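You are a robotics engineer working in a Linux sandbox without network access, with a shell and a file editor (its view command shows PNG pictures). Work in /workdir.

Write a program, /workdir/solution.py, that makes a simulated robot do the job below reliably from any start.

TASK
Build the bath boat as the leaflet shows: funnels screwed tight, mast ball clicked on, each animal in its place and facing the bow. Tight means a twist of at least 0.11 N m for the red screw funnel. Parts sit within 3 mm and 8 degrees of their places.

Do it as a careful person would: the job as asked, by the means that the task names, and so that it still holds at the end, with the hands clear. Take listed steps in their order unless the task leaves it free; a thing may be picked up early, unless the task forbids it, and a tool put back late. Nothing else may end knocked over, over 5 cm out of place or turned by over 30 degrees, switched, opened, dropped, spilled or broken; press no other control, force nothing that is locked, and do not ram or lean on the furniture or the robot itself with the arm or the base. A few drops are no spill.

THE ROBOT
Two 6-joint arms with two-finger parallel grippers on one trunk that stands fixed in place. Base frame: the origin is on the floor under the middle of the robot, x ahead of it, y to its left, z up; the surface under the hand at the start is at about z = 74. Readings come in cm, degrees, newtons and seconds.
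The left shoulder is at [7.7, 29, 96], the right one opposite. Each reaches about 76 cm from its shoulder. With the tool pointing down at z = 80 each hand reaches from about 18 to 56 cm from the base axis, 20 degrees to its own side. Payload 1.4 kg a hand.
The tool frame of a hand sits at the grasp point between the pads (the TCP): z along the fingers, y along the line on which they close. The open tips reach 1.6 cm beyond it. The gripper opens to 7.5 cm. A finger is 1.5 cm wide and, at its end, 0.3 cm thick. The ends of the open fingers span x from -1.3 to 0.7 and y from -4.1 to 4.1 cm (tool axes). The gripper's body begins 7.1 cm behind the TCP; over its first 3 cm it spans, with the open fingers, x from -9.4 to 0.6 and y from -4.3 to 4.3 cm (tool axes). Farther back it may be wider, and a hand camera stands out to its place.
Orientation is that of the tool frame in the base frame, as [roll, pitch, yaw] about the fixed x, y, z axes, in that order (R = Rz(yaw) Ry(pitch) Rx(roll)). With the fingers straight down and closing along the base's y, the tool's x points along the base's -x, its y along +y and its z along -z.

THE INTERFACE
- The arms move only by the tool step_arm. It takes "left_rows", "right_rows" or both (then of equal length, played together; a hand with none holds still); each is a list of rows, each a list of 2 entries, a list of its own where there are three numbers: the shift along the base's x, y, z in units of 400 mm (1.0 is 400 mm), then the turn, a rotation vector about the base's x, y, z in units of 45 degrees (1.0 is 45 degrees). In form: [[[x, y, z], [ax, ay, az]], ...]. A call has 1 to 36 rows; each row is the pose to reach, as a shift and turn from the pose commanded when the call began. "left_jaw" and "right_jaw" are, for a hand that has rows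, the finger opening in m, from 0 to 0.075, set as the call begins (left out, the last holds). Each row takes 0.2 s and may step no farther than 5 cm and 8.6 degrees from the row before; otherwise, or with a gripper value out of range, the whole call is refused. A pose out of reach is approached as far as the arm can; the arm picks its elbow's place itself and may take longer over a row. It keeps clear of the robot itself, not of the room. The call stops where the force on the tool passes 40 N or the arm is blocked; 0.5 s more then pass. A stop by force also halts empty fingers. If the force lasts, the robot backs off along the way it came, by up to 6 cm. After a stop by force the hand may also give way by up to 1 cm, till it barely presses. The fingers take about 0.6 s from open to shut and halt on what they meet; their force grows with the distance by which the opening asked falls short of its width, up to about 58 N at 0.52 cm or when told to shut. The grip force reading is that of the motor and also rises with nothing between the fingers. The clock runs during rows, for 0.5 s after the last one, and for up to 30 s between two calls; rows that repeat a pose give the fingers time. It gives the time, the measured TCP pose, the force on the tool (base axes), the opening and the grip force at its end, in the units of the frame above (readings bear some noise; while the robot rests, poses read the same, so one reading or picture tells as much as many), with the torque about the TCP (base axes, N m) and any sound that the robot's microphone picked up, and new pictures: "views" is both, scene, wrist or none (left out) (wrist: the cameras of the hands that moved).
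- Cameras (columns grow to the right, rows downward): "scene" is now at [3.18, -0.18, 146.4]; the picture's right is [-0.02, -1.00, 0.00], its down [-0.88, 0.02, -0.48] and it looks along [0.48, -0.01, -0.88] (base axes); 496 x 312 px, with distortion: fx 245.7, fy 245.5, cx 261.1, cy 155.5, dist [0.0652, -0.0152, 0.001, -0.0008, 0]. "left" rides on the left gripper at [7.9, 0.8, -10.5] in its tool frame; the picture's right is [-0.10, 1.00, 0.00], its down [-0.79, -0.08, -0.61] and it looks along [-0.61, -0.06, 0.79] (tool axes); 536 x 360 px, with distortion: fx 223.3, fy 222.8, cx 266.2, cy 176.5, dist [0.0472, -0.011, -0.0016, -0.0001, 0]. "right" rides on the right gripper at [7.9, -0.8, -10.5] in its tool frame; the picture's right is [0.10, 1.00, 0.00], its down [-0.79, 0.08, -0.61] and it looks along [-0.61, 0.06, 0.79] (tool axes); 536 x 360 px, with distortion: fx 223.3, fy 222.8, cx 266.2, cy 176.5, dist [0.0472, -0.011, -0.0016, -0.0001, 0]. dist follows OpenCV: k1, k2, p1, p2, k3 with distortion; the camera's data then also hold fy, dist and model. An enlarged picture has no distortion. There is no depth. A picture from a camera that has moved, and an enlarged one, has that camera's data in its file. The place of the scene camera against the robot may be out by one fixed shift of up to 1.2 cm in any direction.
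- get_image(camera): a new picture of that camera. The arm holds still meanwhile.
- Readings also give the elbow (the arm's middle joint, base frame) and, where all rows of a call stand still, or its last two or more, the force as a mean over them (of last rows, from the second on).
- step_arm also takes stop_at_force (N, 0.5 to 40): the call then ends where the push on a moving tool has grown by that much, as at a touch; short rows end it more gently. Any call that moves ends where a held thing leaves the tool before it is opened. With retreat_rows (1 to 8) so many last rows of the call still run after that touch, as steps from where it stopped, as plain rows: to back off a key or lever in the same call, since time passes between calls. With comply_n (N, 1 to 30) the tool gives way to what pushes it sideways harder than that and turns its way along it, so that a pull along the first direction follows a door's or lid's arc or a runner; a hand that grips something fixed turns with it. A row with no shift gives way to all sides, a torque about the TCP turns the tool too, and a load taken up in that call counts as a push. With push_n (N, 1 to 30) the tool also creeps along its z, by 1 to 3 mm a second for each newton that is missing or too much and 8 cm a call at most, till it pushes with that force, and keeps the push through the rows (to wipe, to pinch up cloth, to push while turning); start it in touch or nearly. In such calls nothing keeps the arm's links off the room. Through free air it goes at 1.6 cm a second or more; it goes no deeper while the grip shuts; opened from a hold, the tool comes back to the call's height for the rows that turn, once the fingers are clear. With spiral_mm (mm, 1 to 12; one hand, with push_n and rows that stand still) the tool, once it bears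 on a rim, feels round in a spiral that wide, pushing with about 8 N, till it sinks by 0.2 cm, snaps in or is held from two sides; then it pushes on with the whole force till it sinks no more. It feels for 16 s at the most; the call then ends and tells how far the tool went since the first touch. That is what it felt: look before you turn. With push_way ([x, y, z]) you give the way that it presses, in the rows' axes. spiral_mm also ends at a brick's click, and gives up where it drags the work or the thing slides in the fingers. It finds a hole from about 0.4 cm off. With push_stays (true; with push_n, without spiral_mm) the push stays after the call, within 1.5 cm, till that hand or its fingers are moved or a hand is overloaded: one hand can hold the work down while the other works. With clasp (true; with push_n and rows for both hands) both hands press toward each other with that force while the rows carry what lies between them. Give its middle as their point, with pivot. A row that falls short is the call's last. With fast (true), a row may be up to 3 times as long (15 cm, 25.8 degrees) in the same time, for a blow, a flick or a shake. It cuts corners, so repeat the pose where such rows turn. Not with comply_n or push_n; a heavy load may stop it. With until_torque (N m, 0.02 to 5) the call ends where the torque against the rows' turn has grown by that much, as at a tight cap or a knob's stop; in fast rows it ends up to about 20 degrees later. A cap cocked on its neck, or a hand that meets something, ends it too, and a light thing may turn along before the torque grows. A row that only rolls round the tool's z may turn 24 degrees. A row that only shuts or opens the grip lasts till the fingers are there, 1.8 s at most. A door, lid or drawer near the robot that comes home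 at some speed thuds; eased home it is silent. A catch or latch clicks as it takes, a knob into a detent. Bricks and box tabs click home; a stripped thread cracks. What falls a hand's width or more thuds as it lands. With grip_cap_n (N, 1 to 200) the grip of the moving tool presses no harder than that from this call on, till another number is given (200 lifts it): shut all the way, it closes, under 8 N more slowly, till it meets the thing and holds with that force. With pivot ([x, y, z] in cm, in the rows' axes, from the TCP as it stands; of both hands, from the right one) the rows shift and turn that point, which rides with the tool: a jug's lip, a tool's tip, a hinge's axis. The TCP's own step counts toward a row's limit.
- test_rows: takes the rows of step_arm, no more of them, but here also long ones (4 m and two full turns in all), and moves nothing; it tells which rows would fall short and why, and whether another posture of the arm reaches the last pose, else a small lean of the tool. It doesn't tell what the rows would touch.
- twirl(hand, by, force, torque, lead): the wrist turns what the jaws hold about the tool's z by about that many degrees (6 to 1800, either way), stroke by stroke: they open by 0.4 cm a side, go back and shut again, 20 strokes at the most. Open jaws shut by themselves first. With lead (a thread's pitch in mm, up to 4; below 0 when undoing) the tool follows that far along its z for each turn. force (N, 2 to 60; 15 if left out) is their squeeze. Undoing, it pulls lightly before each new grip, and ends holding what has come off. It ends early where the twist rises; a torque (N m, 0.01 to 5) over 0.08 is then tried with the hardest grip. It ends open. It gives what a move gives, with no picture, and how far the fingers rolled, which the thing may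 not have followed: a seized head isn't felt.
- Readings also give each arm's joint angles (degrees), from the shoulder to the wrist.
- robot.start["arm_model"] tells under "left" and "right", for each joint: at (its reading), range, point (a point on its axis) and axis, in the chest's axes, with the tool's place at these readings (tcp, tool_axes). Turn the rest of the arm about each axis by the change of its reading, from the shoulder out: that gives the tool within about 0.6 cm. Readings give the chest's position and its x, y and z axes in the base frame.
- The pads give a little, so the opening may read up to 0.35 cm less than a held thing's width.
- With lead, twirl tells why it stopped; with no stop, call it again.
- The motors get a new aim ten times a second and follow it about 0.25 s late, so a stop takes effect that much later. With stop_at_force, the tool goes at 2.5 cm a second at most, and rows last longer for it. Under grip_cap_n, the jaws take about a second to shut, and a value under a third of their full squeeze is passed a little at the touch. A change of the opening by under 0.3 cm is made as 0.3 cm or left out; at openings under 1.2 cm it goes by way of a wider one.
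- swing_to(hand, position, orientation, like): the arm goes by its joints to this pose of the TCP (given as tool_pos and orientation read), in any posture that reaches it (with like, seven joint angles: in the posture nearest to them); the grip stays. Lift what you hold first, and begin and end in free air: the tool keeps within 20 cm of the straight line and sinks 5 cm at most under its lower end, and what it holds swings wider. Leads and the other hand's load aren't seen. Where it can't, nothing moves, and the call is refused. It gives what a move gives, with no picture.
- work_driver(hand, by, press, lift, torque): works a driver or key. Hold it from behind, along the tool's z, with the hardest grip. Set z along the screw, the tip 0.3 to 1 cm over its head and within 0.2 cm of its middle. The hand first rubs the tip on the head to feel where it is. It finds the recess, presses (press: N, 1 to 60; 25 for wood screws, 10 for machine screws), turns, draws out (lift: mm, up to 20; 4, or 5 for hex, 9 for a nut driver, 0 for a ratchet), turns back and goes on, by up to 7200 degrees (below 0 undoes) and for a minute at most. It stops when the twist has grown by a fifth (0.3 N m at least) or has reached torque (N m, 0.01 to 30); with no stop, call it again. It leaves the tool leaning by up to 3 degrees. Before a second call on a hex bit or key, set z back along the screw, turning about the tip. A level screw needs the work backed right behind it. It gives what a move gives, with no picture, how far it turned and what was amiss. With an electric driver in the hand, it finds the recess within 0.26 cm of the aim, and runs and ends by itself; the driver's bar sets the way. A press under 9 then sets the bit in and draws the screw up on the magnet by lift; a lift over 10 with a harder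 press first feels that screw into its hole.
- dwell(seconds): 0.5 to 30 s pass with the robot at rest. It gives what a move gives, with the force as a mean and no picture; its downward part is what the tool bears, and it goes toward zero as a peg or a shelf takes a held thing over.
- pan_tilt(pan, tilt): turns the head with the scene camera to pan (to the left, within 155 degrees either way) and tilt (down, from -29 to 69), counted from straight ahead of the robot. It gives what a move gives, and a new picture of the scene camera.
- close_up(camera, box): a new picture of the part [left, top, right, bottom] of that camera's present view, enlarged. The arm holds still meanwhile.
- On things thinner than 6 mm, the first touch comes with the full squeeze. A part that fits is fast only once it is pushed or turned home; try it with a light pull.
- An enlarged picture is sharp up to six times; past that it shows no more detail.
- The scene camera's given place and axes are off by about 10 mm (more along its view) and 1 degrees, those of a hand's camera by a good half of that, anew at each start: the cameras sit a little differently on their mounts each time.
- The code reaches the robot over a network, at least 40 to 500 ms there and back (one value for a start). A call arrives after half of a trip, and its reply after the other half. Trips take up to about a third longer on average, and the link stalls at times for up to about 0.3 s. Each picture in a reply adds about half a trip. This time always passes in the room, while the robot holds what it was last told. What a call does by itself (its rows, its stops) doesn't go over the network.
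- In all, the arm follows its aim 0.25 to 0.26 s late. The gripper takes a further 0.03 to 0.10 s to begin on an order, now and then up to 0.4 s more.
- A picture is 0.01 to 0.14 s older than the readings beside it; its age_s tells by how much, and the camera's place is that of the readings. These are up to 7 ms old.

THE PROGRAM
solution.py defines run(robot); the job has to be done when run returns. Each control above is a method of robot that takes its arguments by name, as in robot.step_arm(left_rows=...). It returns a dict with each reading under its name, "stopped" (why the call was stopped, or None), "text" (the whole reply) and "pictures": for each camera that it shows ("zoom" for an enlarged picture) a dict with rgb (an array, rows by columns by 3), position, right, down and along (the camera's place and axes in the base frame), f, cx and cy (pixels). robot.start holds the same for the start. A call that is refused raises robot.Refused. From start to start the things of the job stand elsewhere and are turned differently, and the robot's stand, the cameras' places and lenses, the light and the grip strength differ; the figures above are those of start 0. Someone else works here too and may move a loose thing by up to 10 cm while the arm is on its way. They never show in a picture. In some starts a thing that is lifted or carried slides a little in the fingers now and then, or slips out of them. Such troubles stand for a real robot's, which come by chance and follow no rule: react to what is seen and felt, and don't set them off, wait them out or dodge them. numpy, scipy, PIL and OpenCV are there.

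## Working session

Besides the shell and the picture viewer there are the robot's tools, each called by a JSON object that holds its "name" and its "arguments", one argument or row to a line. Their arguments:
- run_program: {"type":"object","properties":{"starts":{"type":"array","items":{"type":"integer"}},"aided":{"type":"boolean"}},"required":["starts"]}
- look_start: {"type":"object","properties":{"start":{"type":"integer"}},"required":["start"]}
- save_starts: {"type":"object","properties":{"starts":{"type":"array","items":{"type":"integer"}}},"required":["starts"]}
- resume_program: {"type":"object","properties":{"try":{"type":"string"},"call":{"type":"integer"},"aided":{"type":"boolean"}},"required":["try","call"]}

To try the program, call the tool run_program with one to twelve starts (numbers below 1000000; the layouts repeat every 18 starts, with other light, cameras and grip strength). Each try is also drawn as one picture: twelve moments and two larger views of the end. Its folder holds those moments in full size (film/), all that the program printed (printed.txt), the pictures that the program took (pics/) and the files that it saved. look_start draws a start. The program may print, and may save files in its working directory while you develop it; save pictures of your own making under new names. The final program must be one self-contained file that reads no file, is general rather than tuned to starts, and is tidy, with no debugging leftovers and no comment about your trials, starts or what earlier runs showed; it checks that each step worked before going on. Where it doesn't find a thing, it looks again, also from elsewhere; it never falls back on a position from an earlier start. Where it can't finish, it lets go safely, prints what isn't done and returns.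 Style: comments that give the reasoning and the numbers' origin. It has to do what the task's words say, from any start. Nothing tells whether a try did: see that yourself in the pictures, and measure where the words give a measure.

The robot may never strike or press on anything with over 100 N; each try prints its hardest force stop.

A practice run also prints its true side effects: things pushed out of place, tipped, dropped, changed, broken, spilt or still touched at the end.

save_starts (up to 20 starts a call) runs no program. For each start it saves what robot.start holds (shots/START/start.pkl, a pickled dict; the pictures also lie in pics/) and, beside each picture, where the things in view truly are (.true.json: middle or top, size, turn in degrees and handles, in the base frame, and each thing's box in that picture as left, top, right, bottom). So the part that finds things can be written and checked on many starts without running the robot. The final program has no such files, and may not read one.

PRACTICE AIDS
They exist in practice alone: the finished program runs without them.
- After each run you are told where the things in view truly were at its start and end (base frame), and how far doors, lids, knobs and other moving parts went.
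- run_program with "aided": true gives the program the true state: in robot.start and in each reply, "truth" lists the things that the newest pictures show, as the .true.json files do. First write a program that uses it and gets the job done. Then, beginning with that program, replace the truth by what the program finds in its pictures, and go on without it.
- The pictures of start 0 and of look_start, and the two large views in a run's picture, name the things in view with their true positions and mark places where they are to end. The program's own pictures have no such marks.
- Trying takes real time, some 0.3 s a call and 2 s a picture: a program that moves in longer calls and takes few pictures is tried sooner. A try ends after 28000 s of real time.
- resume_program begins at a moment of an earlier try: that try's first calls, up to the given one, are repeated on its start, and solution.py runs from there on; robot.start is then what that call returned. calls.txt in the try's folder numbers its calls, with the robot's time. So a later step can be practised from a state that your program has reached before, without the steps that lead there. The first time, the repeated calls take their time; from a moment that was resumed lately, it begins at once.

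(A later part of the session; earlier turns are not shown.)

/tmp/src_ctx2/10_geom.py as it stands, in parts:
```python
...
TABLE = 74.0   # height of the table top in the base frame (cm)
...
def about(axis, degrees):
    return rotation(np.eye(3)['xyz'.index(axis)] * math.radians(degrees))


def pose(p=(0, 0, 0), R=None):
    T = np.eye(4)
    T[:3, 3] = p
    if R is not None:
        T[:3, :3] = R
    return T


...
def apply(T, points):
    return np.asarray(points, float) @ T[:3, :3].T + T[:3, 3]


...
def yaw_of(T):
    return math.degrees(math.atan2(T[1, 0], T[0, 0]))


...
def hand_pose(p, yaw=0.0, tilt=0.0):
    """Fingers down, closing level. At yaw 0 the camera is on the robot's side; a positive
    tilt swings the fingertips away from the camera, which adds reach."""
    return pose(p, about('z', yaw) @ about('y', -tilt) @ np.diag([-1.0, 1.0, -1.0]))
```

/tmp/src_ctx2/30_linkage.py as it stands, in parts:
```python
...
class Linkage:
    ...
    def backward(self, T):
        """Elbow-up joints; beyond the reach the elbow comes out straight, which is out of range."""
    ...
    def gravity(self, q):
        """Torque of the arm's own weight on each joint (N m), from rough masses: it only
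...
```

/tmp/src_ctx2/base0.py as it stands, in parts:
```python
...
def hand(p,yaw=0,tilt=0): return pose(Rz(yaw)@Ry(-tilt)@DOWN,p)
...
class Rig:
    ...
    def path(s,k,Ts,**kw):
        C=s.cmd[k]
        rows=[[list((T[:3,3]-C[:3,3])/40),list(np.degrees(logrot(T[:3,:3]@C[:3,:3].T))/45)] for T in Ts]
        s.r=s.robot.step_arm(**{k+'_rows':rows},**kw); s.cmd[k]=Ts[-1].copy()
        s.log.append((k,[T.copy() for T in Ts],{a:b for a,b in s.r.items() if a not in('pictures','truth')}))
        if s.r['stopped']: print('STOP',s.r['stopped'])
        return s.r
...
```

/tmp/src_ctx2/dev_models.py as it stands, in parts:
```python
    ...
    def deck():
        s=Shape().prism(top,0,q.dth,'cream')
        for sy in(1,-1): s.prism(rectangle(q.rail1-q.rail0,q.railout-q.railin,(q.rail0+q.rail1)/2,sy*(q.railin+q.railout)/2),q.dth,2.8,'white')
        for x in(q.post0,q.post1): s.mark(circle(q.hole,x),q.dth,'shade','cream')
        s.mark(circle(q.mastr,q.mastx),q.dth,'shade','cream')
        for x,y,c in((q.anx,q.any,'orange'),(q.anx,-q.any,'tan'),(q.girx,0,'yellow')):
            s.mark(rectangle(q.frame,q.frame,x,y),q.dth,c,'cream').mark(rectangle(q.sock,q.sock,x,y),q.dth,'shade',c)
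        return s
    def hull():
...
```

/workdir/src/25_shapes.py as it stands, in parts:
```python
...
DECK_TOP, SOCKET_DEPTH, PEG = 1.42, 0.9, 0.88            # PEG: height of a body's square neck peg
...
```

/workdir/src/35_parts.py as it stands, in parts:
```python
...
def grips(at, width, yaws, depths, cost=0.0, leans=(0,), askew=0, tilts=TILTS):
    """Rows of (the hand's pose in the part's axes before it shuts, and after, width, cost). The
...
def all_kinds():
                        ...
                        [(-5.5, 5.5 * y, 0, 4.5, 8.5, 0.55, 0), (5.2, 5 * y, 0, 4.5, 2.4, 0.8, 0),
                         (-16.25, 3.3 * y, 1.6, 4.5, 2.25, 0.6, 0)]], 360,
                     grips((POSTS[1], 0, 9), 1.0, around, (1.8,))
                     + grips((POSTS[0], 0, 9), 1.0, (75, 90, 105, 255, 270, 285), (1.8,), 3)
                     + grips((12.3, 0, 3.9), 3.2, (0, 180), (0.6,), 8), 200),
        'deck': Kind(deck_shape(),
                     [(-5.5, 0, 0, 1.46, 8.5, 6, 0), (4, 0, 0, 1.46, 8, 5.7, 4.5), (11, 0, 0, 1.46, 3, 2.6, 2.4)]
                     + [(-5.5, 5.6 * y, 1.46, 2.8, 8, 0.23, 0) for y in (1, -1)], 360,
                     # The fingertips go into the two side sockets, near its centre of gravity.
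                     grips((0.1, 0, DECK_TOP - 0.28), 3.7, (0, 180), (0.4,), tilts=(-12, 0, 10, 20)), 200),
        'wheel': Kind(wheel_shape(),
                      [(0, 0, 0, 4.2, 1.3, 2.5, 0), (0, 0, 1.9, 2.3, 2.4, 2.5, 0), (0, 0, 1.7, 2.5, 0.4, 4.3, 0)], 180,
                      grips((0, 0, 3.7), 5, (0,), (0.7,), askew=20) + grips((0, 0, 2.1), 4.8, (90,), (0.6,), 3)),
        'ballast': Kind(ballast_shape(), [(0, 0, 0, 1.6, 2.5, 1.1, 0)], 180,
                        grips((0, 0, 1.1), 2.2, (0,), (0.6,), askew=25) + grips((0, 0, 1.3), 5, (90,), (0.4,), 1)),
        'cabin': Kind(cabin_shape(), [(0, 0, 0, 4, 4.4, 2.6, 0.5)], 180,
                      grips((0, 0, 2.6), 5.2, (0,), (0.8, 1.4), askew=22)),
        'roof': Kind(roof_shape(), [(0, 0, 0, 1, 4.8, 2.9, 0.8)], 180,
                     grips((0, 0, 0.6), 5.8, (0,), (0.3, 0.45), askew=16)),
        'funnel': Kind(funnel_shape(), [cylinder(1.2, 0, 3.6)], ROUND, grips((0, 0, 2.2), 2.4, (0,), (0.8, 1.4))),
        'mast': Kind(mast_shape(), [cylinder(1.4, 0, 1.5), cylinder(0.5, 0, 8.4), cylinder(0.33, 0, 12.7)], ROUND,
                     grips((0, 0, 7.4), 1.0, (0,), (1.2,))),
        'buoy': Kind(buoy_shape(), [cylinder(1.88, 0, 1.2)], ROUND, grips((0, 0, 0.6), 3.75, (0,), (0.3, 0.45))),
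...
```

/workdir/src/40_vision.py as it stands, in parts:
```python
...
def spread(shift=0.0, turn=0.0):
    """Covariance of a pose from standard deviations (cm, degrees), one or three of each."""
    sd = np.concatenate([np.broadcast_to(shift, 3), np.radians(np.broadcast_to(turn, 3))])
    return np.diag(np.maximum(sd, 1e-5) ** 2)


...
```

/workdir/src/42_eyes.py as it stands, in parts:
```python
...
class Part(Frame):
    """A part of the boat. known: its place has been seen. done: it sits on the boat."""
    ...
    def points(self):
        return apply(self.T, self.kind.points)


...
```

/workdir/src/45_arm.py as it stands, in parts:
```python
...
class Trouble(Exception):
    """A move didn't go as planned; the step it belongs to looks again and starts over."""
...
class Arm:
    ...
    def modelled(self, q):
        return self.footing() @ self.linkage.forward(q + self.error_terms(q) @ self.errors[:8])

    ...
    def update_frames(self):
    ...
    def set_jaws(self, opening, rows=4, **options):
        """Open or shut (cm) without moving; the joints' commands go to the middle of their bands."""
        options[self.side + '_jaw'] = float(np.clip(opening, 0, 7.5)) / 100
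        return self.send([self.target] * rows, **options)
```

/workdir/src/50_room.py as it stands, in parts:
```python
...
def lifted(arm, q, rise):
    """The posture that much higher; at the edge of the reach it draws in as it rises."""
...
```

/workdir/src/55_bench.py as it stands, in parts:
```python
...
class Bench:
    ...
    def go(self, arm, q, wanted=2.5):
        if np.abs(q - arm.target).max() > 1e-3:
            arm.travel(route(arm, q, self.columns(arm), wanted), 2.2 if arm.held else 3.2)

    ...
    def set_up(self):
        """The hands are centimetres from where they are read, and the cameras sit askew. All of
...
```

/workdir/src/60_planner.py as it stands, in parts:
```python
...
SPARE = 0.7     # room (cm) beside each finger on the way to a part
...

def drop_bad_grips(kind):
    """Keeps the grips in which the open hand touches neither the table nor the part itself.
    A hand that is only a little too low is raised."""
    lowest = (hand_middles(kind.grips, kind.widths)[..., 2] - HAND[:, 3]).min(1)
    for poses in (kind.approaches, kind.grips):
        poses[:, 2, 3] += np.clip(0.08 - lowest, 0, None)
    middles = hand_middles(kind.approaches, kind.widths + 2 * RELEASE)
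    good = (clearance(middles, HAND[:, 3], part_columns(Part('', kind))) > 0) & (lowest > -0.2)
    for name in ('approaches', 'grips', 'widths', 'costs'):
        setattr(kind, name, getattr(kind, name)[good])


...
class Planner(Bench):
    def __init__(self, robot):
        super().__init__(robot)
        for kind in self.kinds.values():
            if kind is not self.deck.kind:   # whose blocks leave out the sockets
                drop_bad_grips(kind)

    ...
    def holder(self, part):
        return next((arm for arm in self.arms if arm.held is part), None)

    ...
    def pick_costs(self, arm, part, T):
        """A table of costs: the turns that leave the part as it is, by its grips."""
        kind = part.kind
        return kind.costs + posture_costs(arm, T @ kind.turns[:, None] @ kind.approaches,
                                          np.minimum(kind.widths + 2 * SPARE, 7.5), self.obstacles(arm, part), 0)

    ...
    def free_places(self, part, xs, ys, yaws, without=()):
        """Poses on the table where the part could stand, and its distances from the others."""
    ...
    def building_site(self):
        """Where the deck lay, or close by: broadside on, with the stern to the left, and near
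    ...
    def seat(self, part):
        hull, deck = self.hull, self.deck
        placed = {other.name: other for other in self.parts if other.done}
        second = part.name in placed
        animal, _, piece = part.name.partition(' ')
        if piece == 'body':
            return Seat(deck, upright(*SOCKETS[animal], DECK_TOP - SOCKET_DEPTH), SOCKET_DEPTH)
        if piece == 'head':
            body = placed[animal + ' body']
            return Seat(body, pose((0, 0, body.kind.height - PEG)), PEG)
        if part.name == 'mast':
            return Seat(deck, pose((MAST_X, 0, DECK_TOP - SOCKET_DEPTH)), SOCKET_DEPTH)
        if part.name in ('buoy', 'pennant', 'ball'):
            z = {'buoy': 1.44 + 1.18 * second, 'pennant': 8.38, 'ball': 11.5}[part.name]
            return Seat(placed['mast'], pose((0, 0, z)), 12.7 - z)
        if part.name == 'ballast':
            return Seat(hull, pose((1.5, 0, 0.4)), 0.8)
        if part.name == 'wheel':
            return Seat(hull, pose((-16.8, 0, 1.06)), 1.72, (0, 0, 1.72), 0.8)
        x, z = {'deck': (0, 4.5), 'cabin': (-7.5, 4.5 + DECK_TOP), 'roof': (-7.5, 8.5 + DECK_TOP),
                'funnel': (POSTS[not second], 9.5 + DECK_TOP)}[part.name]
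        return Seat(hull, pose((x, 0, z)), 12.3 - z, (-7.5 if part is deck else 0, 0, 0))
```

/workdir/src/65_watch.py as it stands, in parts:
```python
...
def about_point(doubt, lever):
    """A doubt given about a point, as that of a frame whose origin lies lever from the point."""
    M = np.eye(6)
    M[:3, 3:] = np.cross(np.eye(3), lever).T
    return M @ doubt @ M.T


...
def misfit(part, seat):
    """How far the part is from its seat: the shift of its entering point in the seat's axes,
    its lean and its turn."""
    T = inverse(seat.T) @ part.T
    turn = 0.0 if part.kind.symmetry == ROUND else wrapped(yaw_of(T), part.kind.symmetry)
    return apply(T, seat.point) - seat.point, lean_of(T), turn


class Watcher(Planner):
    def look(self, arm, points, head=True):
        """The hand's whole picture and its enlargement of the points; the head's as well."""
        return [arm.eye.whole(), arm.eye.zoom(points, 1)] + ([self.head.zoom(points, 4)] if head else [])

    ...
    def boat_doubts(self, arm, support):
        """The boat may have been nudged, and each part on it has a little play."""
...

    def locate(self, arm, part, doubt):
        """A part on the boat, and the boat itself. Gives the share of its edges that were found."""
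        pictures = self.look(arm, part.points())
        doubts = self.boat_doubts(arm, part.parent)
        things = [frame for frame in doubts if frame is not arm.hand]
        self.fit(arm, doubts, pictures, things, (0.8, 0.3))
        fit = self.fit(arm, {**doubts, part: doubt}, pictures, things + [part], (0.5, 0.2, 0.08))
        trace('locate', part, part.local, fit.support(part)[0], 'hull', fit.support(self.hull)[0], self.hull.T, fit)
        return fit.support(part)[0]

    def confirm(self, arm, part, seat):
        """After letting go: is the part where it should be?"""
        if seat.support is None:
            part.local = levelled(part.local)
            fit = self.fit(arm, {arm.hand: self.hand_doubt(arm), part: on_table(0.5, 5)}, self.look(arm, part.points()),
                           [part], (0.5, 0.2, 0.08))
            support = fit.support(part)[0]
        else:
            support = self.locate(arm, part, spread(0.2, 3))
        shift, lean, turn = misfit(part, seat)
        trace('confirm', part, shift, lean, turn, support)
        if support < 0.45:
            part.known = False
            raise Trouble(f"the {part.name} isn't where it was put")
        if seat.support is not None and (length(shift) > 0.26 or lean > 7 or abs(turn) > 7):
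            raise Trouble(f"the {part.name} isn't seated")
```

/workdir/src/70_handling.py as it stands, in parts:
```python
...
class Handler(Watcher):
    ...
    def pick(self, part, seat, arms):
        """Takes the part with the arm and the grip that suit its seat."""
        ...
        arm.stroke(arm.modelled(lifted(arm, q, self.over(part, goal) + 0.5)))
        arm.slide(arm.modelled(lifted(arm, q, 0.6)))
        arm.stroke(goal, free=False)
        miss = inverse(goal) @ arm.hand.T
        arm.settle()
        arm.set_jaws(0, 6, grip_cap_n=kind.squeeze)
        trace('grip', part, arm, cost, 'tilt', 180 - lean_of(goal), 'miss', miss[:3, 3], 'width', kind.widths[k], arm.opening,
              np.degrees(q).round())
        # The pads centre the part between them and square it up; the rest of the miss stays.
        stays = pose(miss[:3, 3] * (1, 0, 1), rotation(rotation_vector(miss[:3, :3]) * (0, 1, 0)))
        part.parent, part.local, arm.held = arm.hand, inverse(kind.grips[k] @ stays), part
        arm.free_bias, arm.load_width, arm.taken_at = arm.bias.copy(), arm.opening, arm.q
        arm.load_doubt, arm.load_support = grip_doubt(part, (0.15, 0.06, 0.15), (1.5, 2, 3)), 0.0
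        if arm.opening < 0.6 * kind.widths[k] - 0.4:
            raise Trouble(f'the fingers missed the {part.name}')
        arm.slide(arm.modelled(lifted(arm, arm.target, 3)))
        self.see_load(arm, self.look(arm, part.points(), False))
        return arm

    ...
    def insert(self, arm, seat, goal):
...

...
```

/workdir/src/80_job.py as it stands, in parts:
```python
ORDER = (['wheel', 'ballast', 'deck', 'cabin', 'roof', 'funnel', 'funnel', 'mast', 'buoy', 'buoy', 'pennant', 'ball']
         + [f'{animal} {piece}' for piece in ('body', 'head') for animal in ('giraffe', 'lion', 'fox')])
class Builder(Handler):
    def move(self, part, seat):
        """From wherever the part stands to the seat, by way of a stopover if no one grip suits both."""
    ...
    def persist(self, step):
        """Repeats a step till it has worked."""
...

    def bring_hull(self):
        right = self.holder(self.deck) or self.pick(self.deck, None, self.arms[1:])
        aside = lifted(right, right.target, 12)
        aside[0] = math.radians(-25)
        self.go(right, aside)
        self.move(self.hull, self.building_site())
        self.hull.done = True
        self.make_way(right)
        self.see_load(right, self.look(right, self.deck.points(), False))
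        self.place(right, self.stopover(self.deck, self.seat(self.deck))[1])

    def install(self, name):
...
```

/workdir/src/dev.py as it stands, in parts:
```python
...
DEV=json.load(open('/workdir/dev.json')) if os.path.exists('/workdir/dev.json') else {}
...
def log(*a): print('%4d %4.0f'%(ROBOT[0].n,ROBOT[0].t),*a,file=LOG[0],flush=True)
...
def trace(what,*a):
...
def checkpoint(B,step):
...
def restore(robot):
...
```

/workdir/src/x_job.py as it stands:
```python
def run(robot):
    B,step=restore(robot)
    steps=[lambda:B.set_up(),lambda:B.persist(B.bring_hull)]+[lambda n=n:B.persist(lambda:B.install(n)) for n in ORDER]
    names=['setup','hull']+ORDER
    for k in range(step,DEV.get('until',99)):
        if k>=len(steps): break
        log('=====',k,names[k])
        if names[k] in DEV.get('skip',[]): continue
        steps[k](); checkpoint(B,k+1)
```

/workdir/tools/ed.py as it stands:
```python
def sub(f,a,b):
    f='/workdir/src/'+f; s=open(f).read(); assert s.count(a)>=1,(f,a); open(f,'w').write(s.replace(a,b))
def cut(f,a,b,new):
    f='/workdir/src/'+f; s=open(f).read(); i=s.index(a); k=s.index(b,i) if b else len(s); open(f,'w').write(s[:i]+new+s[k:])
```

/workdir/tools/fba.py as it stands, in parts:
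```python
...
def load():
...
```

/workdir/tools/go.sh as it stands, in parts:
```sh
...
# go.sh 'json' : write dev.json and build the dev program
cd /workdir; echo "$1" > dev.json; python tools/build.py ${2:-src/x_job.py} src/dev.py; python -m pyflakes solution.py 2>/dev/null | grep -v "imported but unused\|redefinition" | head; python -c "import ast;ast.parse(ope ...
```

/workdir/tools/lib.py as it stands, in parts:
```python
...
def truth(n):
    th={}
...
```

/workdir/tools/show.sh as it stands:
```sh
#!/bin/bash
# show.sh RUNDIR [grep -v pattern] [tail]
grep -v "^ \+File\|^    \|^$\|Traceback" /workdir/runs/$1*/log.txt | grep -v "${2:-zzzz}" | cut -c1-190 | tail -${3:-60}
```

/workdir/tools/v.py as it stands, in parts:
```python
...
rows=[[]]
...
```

```bash
cd /workdir; cat tools/lib.py; python - <<'E'
import sys; sys.path.insert(0,'tools')
from ed import *
sub('35_parts.py','''                     # The fingertips go into the two side sockets, near its centre of gravity.
                     grips((0.1, 0, DECK_TOP - 0.28), 3.7, (0, 180), (0.4,), tilts=(-12, 0, 10, 20)), 200),''',
'''                     # By either rail, abreast of its centre of gravity.
                     [row for y in (5.6, -5.6) for row in grips((-1.8, y, 2.25), 0.45, (0, 180), (0.6,))], 200),''')
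sub('60_planner.py','''            if kind is not self.deck.kind:   # whose blocks leave out the sockets
                drop_bad_grips(kind)''','''            drop_bad_grips(kind)''')
E
cat > tools/t16.py <<'E'
from lib import *
import lib
lib.trace=lambda *a:0
class R: pass
for n in map(int,sys.argv[1:] or range(18)):
    R.start=pickle.load(open(f'shots/{n}/start.pkl','rb')); B=Planner(R); t0=time.time()
    for k,T in map(true_pose,truth(n)):
        p=next((p for p in B.parts if p.name==k and not p.known),None)
        if p: p.local=T; p.known=True
    for a in B.arms: a.q=a.target=a.linkage.backward(hand_pose((22,46*a.sign,98),45*a.sign,15)); a.update_frames()
    B.first_seen=[B.deck.T]; B.front=min(p.points()[:,0].min() for p in B.parts if p.known); site=B.building_site()
    ghost=Part('hull',B.hull.kind); ghost.local=site.T; ghost.known=True; B.parts.append(ghost)
    poses,room=B.free_places(B.deck,np.arange(B.front,75,2.5),np.arange(-52,53,3.),range(0,360,15))
    best=(np.inf,None)
    for T,r in zip(poses,room):
        c=min(B.pick_costs(a,B.deck,T).min() for a in B.arms)+.1*(5-r)**2
        if c<best[0]: best=(c,T[:2,3].round(),yaw_of(T))
    print(n,'front %.0f'%B.front,'deck',B.deck.T[:2,3].round(),'hull',B.hull.T[:2,3].round(),round(yaw_of(B.hull.T)),'site',site.T[:2,3].round(),len(poses),best)
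E
cd tools; cd ..; PYTHONPATH=tools python tools/t16.py
```

```text
import sys,pickle,json,time,glob,os
os.environ.setdefault('OPENBLAS_NUM_THREADS','1')
sys.path.insert(0,'/workdir/tools')
from sheet import sheet
for f in sorted(glob.glob('/workdir/src/[0-9][0-9]_*.py')): exec(compile(open(f).read(),f,'exec'))
np.set_printoptions(precision=2,suppress=True,linewidth=170)
def read(r,s):
    a,b,c=r[s+'_orientation']; return pose(r[s+'_tool_pos'],about('z',c)@about('y',b)@about('x',a))
def truth(n):
    th={}
    for c in ['scene','left','right']:
        for t in json.load(open(f'/workdir/shots/{n}/pics/000_{c}.true.json'))['things']: th[(t['name'],tuple(t['centre']))]=t
    return list(th.values())
NAMES={'blue boat hull':'hull','steel ballast bar':'ballast','red paddle wheel':'wheel','cream boat deck':'deck','white boat cabin':'cabin','green cabin roof':'roof','brown boat mast':'mast','striped lifebuoy':'buoy','yellow pennant':'pennant','red screw funnel':'funnel','red mast ball':'ball'}
OFFS={'hull':-2.25,'pennant':-1.4,'fox head':.5,'giraffe head':.4,'lion head':.15}
def true_pose(t):
    n=NAMES.get(t['name'],t['name']); return n,upright(t['centre'][0],t['centre'][1],74,t['yaw'])@pose((-OFFS.get(n,0),0,0))
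def draw(pic,outlines,zoom=1,gamma=.7):
    im=(255*(np.clip(pic.rgb,0,255)/255)**gamma).astype(np.uint8)
    if zoom!=1: im=cv2.resize(im,None,fx=zoom,fy=zoom,interpolation=cv2.INTER_CUBIC)
    for o in outlines:
        if o.picture is not pic: continue
        px=pic.project(apply(o.thing.T,o.points)); r=o.residuals()[0]; ok=(abs(r)<2.5*o.tolerance())&(o.weight>.2)
        for (u,v),k in zip((px+.5)*zoom,ok):
            u,v=int(u),int(v); im[max(v-(zoom>1),0):v+1,max(u-(zoom>1),0):u+1]=(0,255,0) if k else (255,0,255)
    return imTraceback (most recent call last):
  File "/workdir/tools/t16.py", line 1, in <module>
    from lib import *
  File "/workdir/tools/lib.py", line 4, in <module>
    from sheet import sheet
  File "/workdir/tools/sheet.py", line 1, in <module>
    import numpy as np, cv2
ModuleNotFoundError: No module named 'cv2'
```

```bash
cd /workdir; echo $PYTHONPATH; python tools/t16.py
```

```text
0 front 21 deck [29. -2.] hull [52. -5.] -97 site [34. -2.] 2366 (np.float64(1.40723361121361e-05), array([33., 50.]), -135.00000000000003)
1 front 29 deck [35. -7.] hull [67. -5.] 11 site [34. -7.] 1450 (np.float64(0.007783960828325481), array([37., 50.]), -120.00000000000004)
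2 front 26 deck [35. -6.] hull [52. -9.] -94 site [34. -4.] 3731 (np.float64(6.8626288936271075e-06), array([46., 47.]), -165.00000000000003)
3 front 36 deck [43. -6.] hull [61. -8.] -82 site [39. -3.] 218 (np.float64(0.01399649453308189), array([43., 50.]), -120.00000000000004)
4 front 31 deck [39.  5.] hull [62.  4.] -180 site [35. -2.] 838 (np.float64(0.02354971017468204), array([ 41., -52.]), 150.0)
5 front 31 deck [38.  5.] hull [53.  3.] -91 site [35.  2.] 1931 (np.float64(0.0004431617084705054), array([46., 50.]), -165.00000000000003)
6 front 31 deck [38. -1.] hull [71. -4.] 5 site [35. -4.] 989 (np.float64(1.0560889582305414e-05), array([46., 47.]), -165.00000000000003)
7 front 30 deck [37.  5.] hull [54.  3.] -90 site [34. -2.] 1487 (np.float64(1.8340563577639917e-08), array([ 50., -49.]), -30.00000000000003)
8 front 24 deck [32.  3.] hull [67.  3.] -2 site [34. -0.] 1864 (np.float64(0.0468061652535778), array([ 52., -52.]), 14.999999999999998)
9 front 31 deck [ 37. -15.] hull [ 54. -18.] -90 site [ 34. -16.] 2918 (np.float64(8.841975804245844e-08), array([48., 47.]), 14.999999999999998)
10 front 24 deck [33. -0.] hull [66. -9.] 21 site [34. -4.] 2680 (np.float64(2.0268837781494e-07), array([37., 44.]), -165.00000000000003)
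11 front 30 deck [41. -7.] hull [ 69. -11.] -21 site [35. -3.] 1420 (np.float64(7.49593304005214e-05), array([43., 47.]), -165.00000000000003)
12 front 32 deck [38. -2.] hull [69. -3.] 16 site [36. -3.] 1376 (np.float64(0.020449255532818362), array([ 40., -52.]), 119.99999999999999)
13 front 26 deck [34.  4.] hull [52.  1.] -87 site [34. -3.] 2493 (np.float64(0.002695563336141393), array([ 39., -52.]), 165.0)
14 front 30 deck [43.  6.] hull [59.  3.] -94 site [37.  5.] 1523 (np.float64(0.0003845452425029756), array([ 40., -52.]), 135.0)
15 front 31 deck [39.  5.] hull [54.  5.] -89 site [36.  2.] 1553 (np.float64(0.00011365708467207983), array([ 49., -49.]), -14.999999999999996)
16 front 32 deck [38. -3.] hull [54. -7.] -90 site [35. -4.] 1963 (np.float64(0.008783894475991904), array([47., 50.]), 180.0)
17 front 29 deck [36. -5.] hull [55. -7.] -98 site [34. -3.] 1587 (np.float64(0.020667516857427706), array([34., 50.]), -105.0)
```

```bash
cd /workdir; tools/show.sh 023_start13 "stroke\|mount" 22 | head -16; python tools/v.py runs/023_start13 0177_locate
```

```text
 158  250 grip wheel left 3.45 tilt 0.00 miss [0.1  0.04 0.07] width 5.00 4.93 [  9.  29. 101.  49.  -1.   8.]
 161  252 load wheel 0.89
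 166  259 load wheel 0.85
 166  259 measure wheel [ 0.09 -0.1   2.5 ] 0.57 0.09 ['0.85', '0.85'] drift [-0.07 -0.1  -0.1 ] [-0.1  0.   0.1]
 170  262 load wheel 0.88
 170  262 measure wheel [0.02 0.05 2.41] 0.19 -0.44 ['0.85', '0.87'] drift [-0.09 -0.08 -0.09] [-0.1 -0.   0. ]
 171  266 try wheel 0 [ 0.02 -0.04  1.11] 0.06 0.06 entry 1.72 aside [0. 0.] [0. 0.]
 172  267 down wheel [ 0.01 -0.07  0.74] 0.11 0.06
 177  270 locate wheel [-16.83   0.01   1.15] y0.3 l3.3 0.43 hull 0.82 [33.67 -2.44 74.  ] y-90.0 l0.0
 177  270 confirm wheel [-0.13 -0.01  0.09] 3.31 0.33 0.43
 177  270 TROUBLE the wheel isn't where it was put
 181  279 survey  MISSING ['wheel']
 181  279 survey  MISSING ['wheel']
 183  279 TROUBLE the wheel isn't to be seen
 185  279 survey  MISSING ['wheel']
 185  279 survey  MISSING ['wheel']
```

View /workdir/pics/a.png

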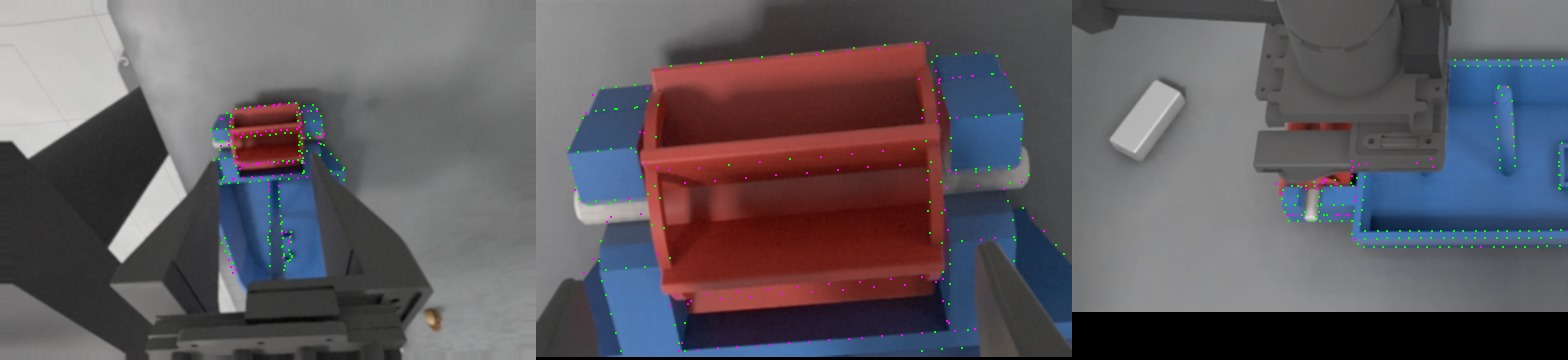

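```bash
cd /workdir; python - <<'E'
import sys; sys.path.insert(0,'tools')
from ed import *
sub('35_parts.py',"grips((0, 0, 1.3), 5, (90,), (0.4,), 1))","grips((0, 0, 1.3), 5, (90,), (0.4,), 5))")
sub('60_planner.py',"1.72, (0, 0, 1.72), 0.8)","1.72, (0, 0, 2.11), 0.8)")
cut('65_watch.py','    def locate(','    def confirm(','''    def locate(self, arm, part, doubt, guesses=None):
        """A part on the boat, and the boat itself. Gives the share of its edges that were found."""
        pictures = self.look(arm, part.points())
        doubts = self.boat_doubts(arm, part.parent)
        things = [frame for frame in doubts if frame is not arm.hand]
        self.fit(arm, doubts, pictures, things, (0.8, 0.3))
        best = (-1, None)
        for part.local in guesses or [part.local]:
            fit = self.fit(arm, {**doubts, part: doubt}, pictures, things + [part], (0.5, 0.2, 0.08))
            best = max(best, (fit.support(part)[0], part.local), key=lambda entry: entry[0])
            trace('locate', part, part.local, fit.support(part)[0], 'hull', fit.support(self.hull)[0], self.hull.T, fit)
        support, part.local = best
        return support

''')
sub('65_watch.py','''        else:
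            support = self.locate(arm, part, spread(0.2, 3))
        shift, lean, turn = misfit(part, seat)
''','''        elif part.name == 'wheel':   # it may have spun on its axle, which doesn't matter
            spins = [part.home @ pose(seat.point, about('y', angle)) @ pose(-seat.point) for angle in (0, 15, 30, -15)]
            support = self.locate(arm, part, about_point(spread(0.2, (3, 8, 3)), -seat.point), spins)
            part.local = pose(apply(part.local, seat.point) - seat.point, about('z', yaw_of(part.local)))
        else:
            support = self.locate(arm, part, spread(0.2, 3))
        shift, lean, turn = misfit(part, seat)
''')
sub('70_handling.py','''        # The pads centre''','''        if arm.opening < 0.6 * kind.widths[k] - 0.1:
            arm.set_jaws(kind.widths[k] + 2 * SPARE)
            raise Trouble(f'the fingers missed the {part.name}')
        # The pads centre''')
sub('70_handling.py','''        if arm.opening < 0.6 * kind.widths[k] - 0.4:
            raise Trouble(f'the fingers missed the {part.name}')
''','')
cut('80_job.py','    def bring_hull','        self.hull.done = True','''    def bring_hull(self):
        right = self.holder(self.deck) or self.pick(self.deck, None, self.arms[1:])
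        site = self.building_site()
        edge = min(apply(T, self.hull.kind.points)[:, 1].min() for T in (self.hull.T, site.T))
        aside = lifted(right, right.target, TABLE + 17 - right.hand.T[2, 3])
        while apply(right.modelled(aside) @ self.deck.local, self.deck.kind.points)[:, 1].max() > edge - 6:
            aside[0] -= 0.03
        self.go(right, aside)
        self.move(self.hull, site)
''')
open('src/x_job.py','w').write('''def run(robot):
    B,step=restore(robot)
    steps=[lambda:B.set_up(),lambda:B.persist(B.bring_hull)]+[lambda n=n:B.persist(lambda:B.install(n)) for n in ORDER]
    names=['setup','hull']+ORDER
    for k in range(step,DEV.get('until',99)):
        if k>=len(steps): break
        log('=====',k,names[k])
        if names[k] in DEV.get('skip',[]): continue
        try: steps[k]()
        except (Trouble,KeyError) as e:
            log('FAILED',names[k],e)
            if k in (0,1,4) or any(a.held for a in B.arms): raise
            B.parts=[p for p in B.parts if p.known]
        checkpoint(B,k+1)
''')
E
tools/go.sh '{"skip":["funnel"]}'
```

```text
(no output)
```

{"name": "run_program", "arguments": {
  "starts": [18,19,21,23,24,26,28,32]
}}

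```text
start 18: the program ran to its end; ended at 1157 s after 739 calls; force stops 0; side effects: none; picture: runs/024_start18/film.png
truly, at the start (base frame, cm): blue boat hull middle [51.8, -2.7, 80.1], turned -97.0 degrees; steel ballast bar middle [49.9, 30.5, 74.8], turned -75.0 degrees; red paddle wheel middle [24.3, 23.5, 76.1], turned 135.0 degrees; cream boat deck middle [28.9, -2.5, 75.4], turned 102.0 degrees; white boat cabin middle [48.1, 40.9, 76.0], turned 56.0 degrees; green cabin roof middle [36.1, 32.1, 74.5], turned -123.0 degrees; brown boat mast middle [43.3, -48.2, 80.3], turned -65.0 degrees; striped lifebuoy middle [33.2, -48.1, 74.6], turned 124.0 degrees; striped lifebuoy middle [39.0, -42.7, 74.6], turned 176.0 degrees; yellow pennant middle [49.4, -34.1, 75.5], turned -26.0 degrees; giraffe body middle [49.1, -25.3, 77.4], turned -117.0 degrees; giraffe head middle [23.9, -24.6, 75.8], turned -31.0 degrees; lion body middle [33.7, -29.8, 76.3], turned -132.0 degrees; lion head middle [22.2, -31.6, 75.8], turned -106.0 degrees; fox body middle [45.3, -41.5, 76.3], turned -164.0 degrees; fox head middle [66.9, -38.8, 75.7], turned 4.0 degrees
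truly, at the end (base frame, cm): blue boat hull middle [33.3, -0.8, 80.1], turned -90.0 degrees; red paddle wheel middle [33.2, 13.8, 77.3], turned 90.0 degrees; cream boat deck middle [33.3, -3.1, 79.9], turned -90.0 degrees; white boat cabin middle [33.3, 4.4, 81.9], turned -90.0 degrees; green cabin roof middle [33.3, 4.4, 84.4], turned 90.0 degrees; brown boat mast middle [33.3, -7.9, 85.2], turned -11.0 degrees; striped lifebuoy middle [33.3, -7.8, 81.1], turned 110.0 degrees; striped lifebuoy middle [33.4, -7.9, 82.3], turned -63.0 degrees; yellow pennant middle [32.4, -8.9, 88.9], turned 48.0 degrees; giraffe body middle [33.3, -12.8, 82.3], turned 89.0 degrees; giraffe head middle [23.9, -24.6, 75.8], turned -31.0 degrees; lion body middle [30.5, -3.3, 81.2], turned 0.0 degrees; lion head middle [22.2, -31.6, 75.8], turned -106.0 degrees; fox body middle [36.0, -3.2, 81.2], turned -90.0 degrees; fox head middle [66.9, -38.8, 75.7], turned 4.0 degrees; red screw funnel middle [49.9, 22.7, 75.8], turned -37.0 degrees

start 19: the program ran to its end; ended at 1105 s after 793 calls; force stops 0; side effects: none; picture: runs/024_start19/film.png
truly, at the start (base frame, cm): blue boat hull middle [64.5, -5.6, 80.1], turned 11.0 degrees; steel ballast bar middle [60.0, 19.1, 74.8], turned 126.0 degrees; red paddle wheel middle [49.1, 41.6, 76.1], turned 153.0 degrees; cream boat deck middle [35.4, -7.0, 75.4], turned -91.0 degrees; white boat cabin middle [37.1, 18.9, 76.0], turned -28.0 degrees; green cabin roof middle [50.2, 23.2, 74.5], turned -130.0 degrees; brown boat mast middle [32.4, -33.8, 80.3], turned -82.0 degrees; striped lifebuoy middle [36.1, -44.2, 74.6], turned 106.0 degrees; striped lifebuoy middle [74.3, -38.6, 74.6], turned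 105.0 degrees; yellow pennant middle [51.4, -24.5, 75.5], turned 179.0 degrees; giraffe body middle [54.4, -32.5, 77.4], turned -3.0 degrees; giraffe head middle [47.2, -49.6, 75.8], turned -119.0 degrees; lion body middle [71.9, -22.8, 76.3], turned -42.0 degrees; lion head middle [44.1, -39.5, 75.8], turned -35.0 degrees; fox body middle [44.5, -25.1, 76.3], turned -58.0 degrees; fox head middle [51.6, 11.4, 75.7], turned 6.0 degrees
truly, at the end (base frame, cm): blue boat hull middle [33.4, -4.7, 80.1], turned -90.0 degrees; red paddle wheel middle [33.4, 10.0, 77.3], turned 90.0 degrees; cream boat deck middle [33.4, -6.9, 79.9], turned -90.0 degrees; white boat cabin middle [33.4, 0.6, 81.9], turned -90.0 degrees; green cabin roof middle [33.3, 0.6, 84.4], turned 90.0 degrees; brown boat mast middle [33.3, -11.7, 85.2], turned -52.0 degrees; striped lifebuoy middle [33.4, -11.6, 81.1], turned 90.0 degrees; striped lifebuoy middle [33.4, -11.7, 82.3], turned -44.0 degrees; yellow pennant middle [32.1, -12.3, 88.9], turned 29.0 degrees; giraffe body middle [33.2, -16.6, 82.3], turned -180.0 degrees; giraffe head middle [47.2, -49.6, 75.8], turned -119.0 degrees; lion body middle [29.5, -7.4, 81.6], turned 165.0 degrees; lion head middle [44.1, -39.5, 75.8], turned -35.0 degrees; fox body middle [36.2, -7.0, 81.2], turned -88.0 degrees; fox head middle [51.6, 11.4, 75.7], turned 6.0 degrees; red screw funnel middle [45.5, 7.9, 75.8], turned -110.0 degrees

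start 21: the program ran to its end; ended at 1292 s after 841 calls; force stops 0; side effects: none; picture: runs/024_start21/film.png
truly, at the start (base frame, cm): blue boat hull middle [60.9, -5.7, 80.1], turned -82.0 degrees; steel ballast bar middle [65.2, 35.8, 74.8], turned 32.0 degrees; red paddle wheel middle [64.0, 25.9, 76.1], turned -119.0 degrees; cream boat deck middle [43.2, -6.0, 75.4], turned -83.0 degrees; white boat cabin middle [54.8, 41.0, 76.0], turned -131.0 degrees; green cabin roof middle [52.1, 20.6, 74.5], turned 102.0 degrees; brown boat mast middle [51.6, -41.7, 80.3], turned -116.0 degrees; striped lifebuoy middle [47.1, -24.8, 74.6], turned -173.0 degrees; striped lifebuoy middle [71.0, -46.4, 74.6], turned -52.0 degrees; yellow pennant middle [39.1, -43.1, 75.5], turned 54.0 degrees; giraffe body middle [54.0, -36.4, 77.4], turned -10.0 degrees; giraffe head middle [73.5, -33.0, 75.8], turned 20.0 degrees; lion body middle [63.3, -31.3, 76.3], turned -92.0 degrees; lion head middle [55.0, -30.3, 75.8], turned -4.0 degrees; fox body middle [40.6, -29.8, 76.3], turned -96.0 degrees; fox head middle [49.3, -30.0, 75.7], turned 175.0 degrees
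truly, at the end (base frame, cm): blue boat hull middle [39.0, -2.0, 80.1], turned -93.0 degrees; red paddle wheel middle [39.9, 12.4, 77.3], turned 87.0 degrees; cream boat deck middle [38.8, -4.3, 79.9], turned -94.0 degrees; white boat cabin middle [39.3, 3.1, 81.9], turned 87.0 degrees; green cabin roof middle [39.3, 3.2, 84.4], turned 86.0 degrees; brown boat mast middle [38.5, -9.2, 85.2], turned -74.0 degrees; striped lifebuoy middle [38.5, -9.1, 81.1], turned 64.0 degrees; striped lifebuoy middle [71.0, -46.4, 74.6], turned -52.0 degrees; yellow pennant middle [37.3, -9.8, 88.9], turned 27.0 degrees; giraffe body middle [38.2, -14.0, 82.3], turned -4.0 degrees; giraffe head middle [73.5, -33.0, 75.8], turned 20.0 degrees; lion body middle [36.1, -4.2, 81.2], turned -94.0 degrees; lion head middle [55.0, -30.3, 75.8], turned -4.0 degrees; fox body middle [41.6, -4.6, 81.2], turned -94.0 degrees; fox head middle [49.3, -30.0, 75.7], turned 175.0 degrees; red screw funnel middle [46.9, 30.2, 75.8], turned 122.0 degrees

start 23: the program ran to its end; ended at 1182 s after 745 calls; force stops 0; side effects: none; picture: runs/024_start23/film.png
truly, at the start (base frame, cm): blue boat hull middle [52.9, 5.1, 80.1], turned -91.0 degrees; steel ballast bar middle [35.3, 24.9, 74.8], turned 69.0 degrees; red paddle wheel middle [36.4, 34.7, 76.1], turned -117.0 degrees; cream boat deck middle [38.0, 5.0, 75.4], turned -87.0 degrees; white boat cabin middle [64.3, 19.5, 76.0], turned 102.0 degrees; green cabin roof middle [57.2, 32.1, 74.5], turned 80.0 degrees; brown boat mast middle [32.5, -23.5, 80.3], turned -77.0 degrees; striped lifebuoy middle [59.0, -29.3, 74.6], turned -159.0 degrees; striped lifebuoy middle [56.8, -18.2, 74.6], turned 106.0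 degrees; yellow pennant middle [39.6, -36.6, 75.5], turned 158.0 degrees; giraffe body middle [66.6, 2.9, 77.4], turned 78.0 degrees; giraffe head middle [63.8, -19.8, 75.8], turned -74.0 degrees; lion body middle [48.5, -31.5, 76.3], turned -162.0 degrees; lion head middle [70.1, -3.8, 75.8], turned 159.0 degrees; fox body middle [37.5, -12.9, 76.3], turned -115.0 degrees; fox head middle [39.2, -18.8, 75.7], turned 162.0 degrees
truly, at the end (base frame, cm): blue boat hull middle [34.3, 5.3, 80.1], turned -90.0 degrees; red paddle wheel middle [34.4, 19.8, 77.3], turned 90.0 degrees; cream boat deck middle [34.2, 3.0, 79.9], turned -91.0 degrees; white boat cabin middle [64.3, 19.5, 76.0], turned 102.0 degrees; green cabin roof middle [34.3, 10.6, 80.4], turned 89.0 degrees; brown boat mast middle [34.1, -1.7, 85.2], turned -48.0 degrees; striped lifebuoy middle [34.1, -1.8, 82.3], turned -130.0 degrees; striped lifebuoy middle [34.2, -1.8, 81.1], turned 135.0 degrees; yellow pennant middle [33.0, -2.7, 88.9], turned 44.0 degrees; giraffe body middle [33.9, -6.7, 82.3], turned -1.0 degrees; giraffe head middle [63.8, -19.8, 75.8], turned -74.0 degrees; lion body middle [31.4, 2.9, 81.2], turned -1.0 degrees; lion head middle [70.1, -3.8, 75.8], turned 159.0 degrees; fox body middle [36.9, 2.8, 81.2], turned -91.0 degrees; fox head middle [39.2, -18.8, 75.7], turned 162.0 degrees; red screw funnel middle [66.4, 37.7, 75.8], turned -113.0 degrees

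start 24: the program ran to its end; ended at 1133 s after 822 calls; force stops 0; side effects: none; picture: runs/024_start24/film.png
truly, at the start (base frame, cm): blue boat hull middle [68.9, -3.7, 80.1], turned 5.0 degrees; steel ballast bar middle [45.8, 17.7, 74.8], turned 117.0 degrees; red paddle wheel middle [34.8, 21.2, 76.1], turned -168.0 degrees; cream boat deck middle [37.6, -1.2, 75.4], turned -87.0 degrees; white boat cabin middle [49.4, 32.9, 76.0], turned 6.0 degrees; green cabin roof middle [61.6, 25.9, 74.5], turned 60.0 degrees; brown boat mast middle [54.8, -41.4, 80.3], turned -116.0 degrees; striped lifebuoy middle [68.4, -39.7, 74.6], turned 166.0 degrees; striped lifebuoy middle [43.0, -26.0, 74.6], turned 90.0 degrees; yellow pennant middle [43.8, -33.3, 75.5], turned 24.0 degrees; giraffe body middle [50.0, -52.6, 77.4], turned -162.0 degrees; giraffe head middle [36.3, -28.2, 75.8], turned 119.0 degrees; lion body middle [56.4, -27.6, 76.3], turned 6.0 degrees; lion head middle [56.9, -48.6, 75.8], turned -34.0 degrees; fox body middle [76.3, -27.2, 76.3], turned -169.0 degrees; fox head middle [67.7, -23.6, 75.7], turned -79.0 degrees
truly, at the end (base frame, cm): blue boat hull middle [34.6, -2.3, 80.1], turned -89.0 degrees; red paddle wheel middle [34.4, 12.2, 77.3], turned 91.0 degrees; cream boat deck middle [34.5, -4.6, 79.9], turned -90.0 degrees; white boat cabin middle [34.5, 2.9, 81.9], turned -90.0 degrees; green cabin roof middle [34.6, 3.0, 84.4], turned 91.0 degrees; brown boat mast middle [34.5, -9.4, 85.2], turned -71.0 degrees; striped lifebuoy middle [68.4, -39.7, 74.6], turned 166.0 degrees; striped lifebuoy middle [34.5, -9.4, 81.1], turned -149.0 degrees; yellow pennant middle [33.3, -10.1, 88.9], turned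 30.0 degrees; giraffe body middle [34.5, -14.3, 82.3], turned -90.0 degrees; giraffe head middle [34.9, -14.2, 86.7], turned 1.0 degrees; lion body middle [31.8, -4.6, 81.2], turned 90.0 degrees; lion head middle [56.9, -48.6, 75.8], turned -34.0 degrees; fox body middle [37.3, -4.6, 81.2], turned -180.0 degrees; fox head middle [67.7, -23.6, 75.7], turned -79.0 degrees; red screw funnel middle [46.8, 45.2, 75.8], turned 135.0 degrees

start 26: the program ran to its end; ended at 1103 s after 802 calls; force stops 0; side effects: none; picture: runs/024_start26/film.png
truly, at the start (base frame, cm): blue boat hull middle [64.3, 2.7, 80.1], turned -2.0 degrees; steel ballast bar middle [54.9, 38.0, 74.8], turned 69.0 degrees; red paddle wheel middle [27.6, 27.8, 76.1], turned 56.0 degrees; cream boat deck middle [32.5, 2.8, 75.4], turned -89.0 degrees; white boat cabin middle [38.8, 43.5, 76.0], turned 27.0 degrees; green cabin roof middle [52.9, 21.6, 74.5], turned -142.0 degrees; brown boat mast middle [37.1, -33.2, 80.3], turned -99.0 degrees; striped lifebuoy middle [32.8, -17.0, 74.6], turned -100.0 degrees; striped lifebuoy middle [31.0, -25.2, 74.6], turned 163.0 degrees; yellow pennant middle [47.4, -30.4, 75.5], turned 130.0 degrees; giraffe body middle [56.1, -8.3, 77.4], turned -39.0 degrees; giraffe head middle [45.0, -18.0, 75.8], turned -173.0 degrees; lion body middle [62.6, -37.0, 76.3], turned 119.0 degrees; lion head middle [55.3, -33.8, 75.8], turned 11.0 degrees; fox body middle [53.3, -15.6, 76.3], turned 30.0 degrees; fox head middle [38.2, -43.1, 75.7], turned -171.0 degrees
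truly, at the end (base frame, cm): blue boat hull middle [33.8, 1.8, 80.1], turned -89.0 degrees; red paddle wheel middle [33.5, 16.4, 77.3], turned -89.0 degrees; cream boat deck middle [33.7, -0.5, 79.9], turned -90.0 degrees; white boat cabin middle [33.7, 7.0, 81.9], turned -90.0 degrees; green cabin roof middle [33.7, 7.0, 84.4], turned 90.0 degrees; brown boat mast middle [33.7, -5.3, 85.2], turned -56.0 degrees; striped lifebuoy middle [33.9, -5.3, 82.3], turned 107.0 degrees; striped lifebuoy middle [33.8, -5.4, 81.1], turned 88.0 degrees; yellow pennant middle [32.8, -6.3, 88.9], turned 47.0 degrees; giraffe body middle [33.6, -10.2, 82.3], turned 90.0 degrees; giraffe head middle [45.0, -18.0, 75.8], turned -173.0 degrees; lion body middle [30.8, -0.6, 81.2], turned 90.0 degrees; lion head middle [55.3, -33.8, 75.8], turned 11.0 degrees; fox body middle [37.3, -0.6, 81.4], turned 104.0 degrees; fox head middle [38.2, -43.1, 75.7], turned -171.0 degrees; red screw funnel middle [36.8, 27.1, 75.8], turned 155.0 degrees

start 28: the program ran to its end; ended at 1229 s after 811 calls; force stops 0; side effects: none; picture: runs/024_start28/film.png
truly, at the start (base frame, cm): blue boat hull middle [64.3, -9.7, 80.1], turned 21.0 degrees; steel ballast bar middle [59.3, 29.6, 74.8], turned -169.0 degrees; red paddle wheel middle [41.4, 30.6, 76.1], turned 85.0 degrees; cream boat deck middle [32.9, -0.5, 75.4], turned -85.0 degrees; white boat cabin middle [48.5, 7.7, 76.0], turned -159.0 degrees; green cabin roof middle [51.3, 19.4, 74.5], turned -1.0 degrees; brown boat mast middle [41.7, -45.7, 80.3], turned -127.0 degrees; striped lifebuoy middle [34.7, -21.9, 74.6], turned 31.0 degrees; striped lifebuoy middle [34.7, -43.6, 74.6], turned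 -17.0 degrees; yellow pennant middle [67.3, -36.6, 75.5], turned 90.0 degrees; giraffe body middle [41.1, -27.1, 77.4], turned 123.0 degrees; giraffe head middle [26.1, -25.1, 75.8], turned 17.0 degrees; lion body middle [56.0, -30.8, 76.3], turned 77.0 degrees; lion head middle [41.3, -21.3, 75.8], turned 66.0 degrees; fox body middle [48.8, -27.6, 76.3], turned -75.0 degrees; fox head middle [55.5, -38.0, 75.7], turned -138.0 degrees
truly, at the end (base frame, cm): blue boat hull middle [33.7, -1.3, 80.1], turned -89.0 degrees; red paddle wheel middle [33.4, 13.3, 77.3], turned -89.0 degrees; cream boat deck middle [33.7, -3.6, 79.9], turned -89.0 degrees; white boat cabin middle [33.6, 4.0, 81.9], turned 91.0 degrees; green cabin roof middle [33.6, 4.0, 84.4], turned -90.0 degrees; brown boat mast middle [33.7, -8.4, 85.2], turned -64.0 degrees; striped lifebuoy middle [33.8, -8.5, 82.3], turned -103.0 degrees; striped lifebuoy middle [33.7, -8.5, 81.1], turned 147.0 degrees; yellow pennant middle [32.8, -9.4, 88.9], turned 47.0 degrees; giraffe body middle [33.8, -13.2, 82.3], turned 1.0 degrees; giraffe head middle [26.1, -25.1, 75.8], turned 17.0 degrees; lion body middle [30.9, -3.8, 81.2], turned -178.0 degrees; lion head middle [30.9, -3.6, 84.5], turned 93.0 degrees; fox body middle [36.4, -3.7, 81.2], turned -179.0 degrees; fox head middle [55.5, -38.0, 75.7], turned -138.0 degrees; red screw funnel middle [49.1, 26.7, 75.8], turned 5.0 degrees

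start 32: the program ran to its end; ended at 1080 s after 675 calls; force stops 0; side effects: none; picture: runs/024_start32/film.png
truly, at the start (base frame, cm): blue boat hull middle [58.7, 4.9, 80.1], turned -94.0 degrees; steel ballast bar middle [48.9, 37.7, 74.8], turned -88.0 degrees; red paddle wheel middle [40.1, 35.6, 76.1], turned 144.0 degrees; cream boat deck middle [42.8, 6.1, 75.4], turned -88.0 degrees; white boat cabin middle [68.8, 29.4, 76.0], turned -144.0 degrees; green cabin roof middle [40.2, 51.0, 74.5], turned 28.0 degrees; brown boat mast middle [38.8, -20.3, 80.3], turned -110.0 degrees; striped lifebuoy middle [31.8, -19.2, 74.6], turned 2.0 degrees; striped lifebuoy middle [54.1, -17.6, 74.6], turned 82.0 degrees; yellow pennant middle [36.4, -28.7, 75.5], turned 57.0 degrees; giraffe body middle [56.0, -42.3, 77.4], turned 51.0 degrees; giraffe head middle [56.8, -26.0, 75.8], turned 102.0 degrees; lion body middle [45.2, -18.4, 76.3], turned -163.0 degrees; lion head middle [34.1, -12.4, 75.8], turned 17.0 degrees; fox body middle [51.7, -34.6, 76.3], turned -98.0 degrees; fox head middle [61.7, -33.2, 75.7], turned -124.0 degrees
truly, at the end (base frame, cm): blue boat hull middle [37.5, 3.2, 80.1], turned -78.0 degrees; red paddle wheel middle [34.3, 17.4, 77.3], turned 102.0 degrees; cream boat deck middle [37.9, 0.9, 79.9], turned -79.0 degrees; white boat cabin middle [36.4, 8.2, 81.9], turned 101.0 degrees; green cabin roof middle [36.4, 8.2, 84.4], turned -79.0 degrees; brown boat mast middle [38.8, -3.8, 85.2], turned -87.0 degrees; striped lifebuoy middle [38.9, -3.7, 81.1], turned -49.0 degrees; striped lifebuoy middle [38.8, -3.7, 82.3], turned 107.0 degrees; yellow pennant middle [37.7, -4.6, 88.9], turned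 40.0 degrees; giraffe body middle [39.8, -8.7, 82.3], turned -170.0 degrees; giraffe head middle [56.8, -26.0, 75.8], turned 102.0 degrees; lion body middle [35.2, 0.3, 81.2], turned -79.0 degrees; lion head middle [34.1, -12.4, 75.8], turned 17.0 degrees; fox body middle [40.7, 1.4, 81.2], turned 12.0 degrees; fox head middle [61.7, -33.2, 75.7], turned -124.0 degrees; red screw funnel middle [33.1, 22.5, 75.8], turned 98.0 degrees
```

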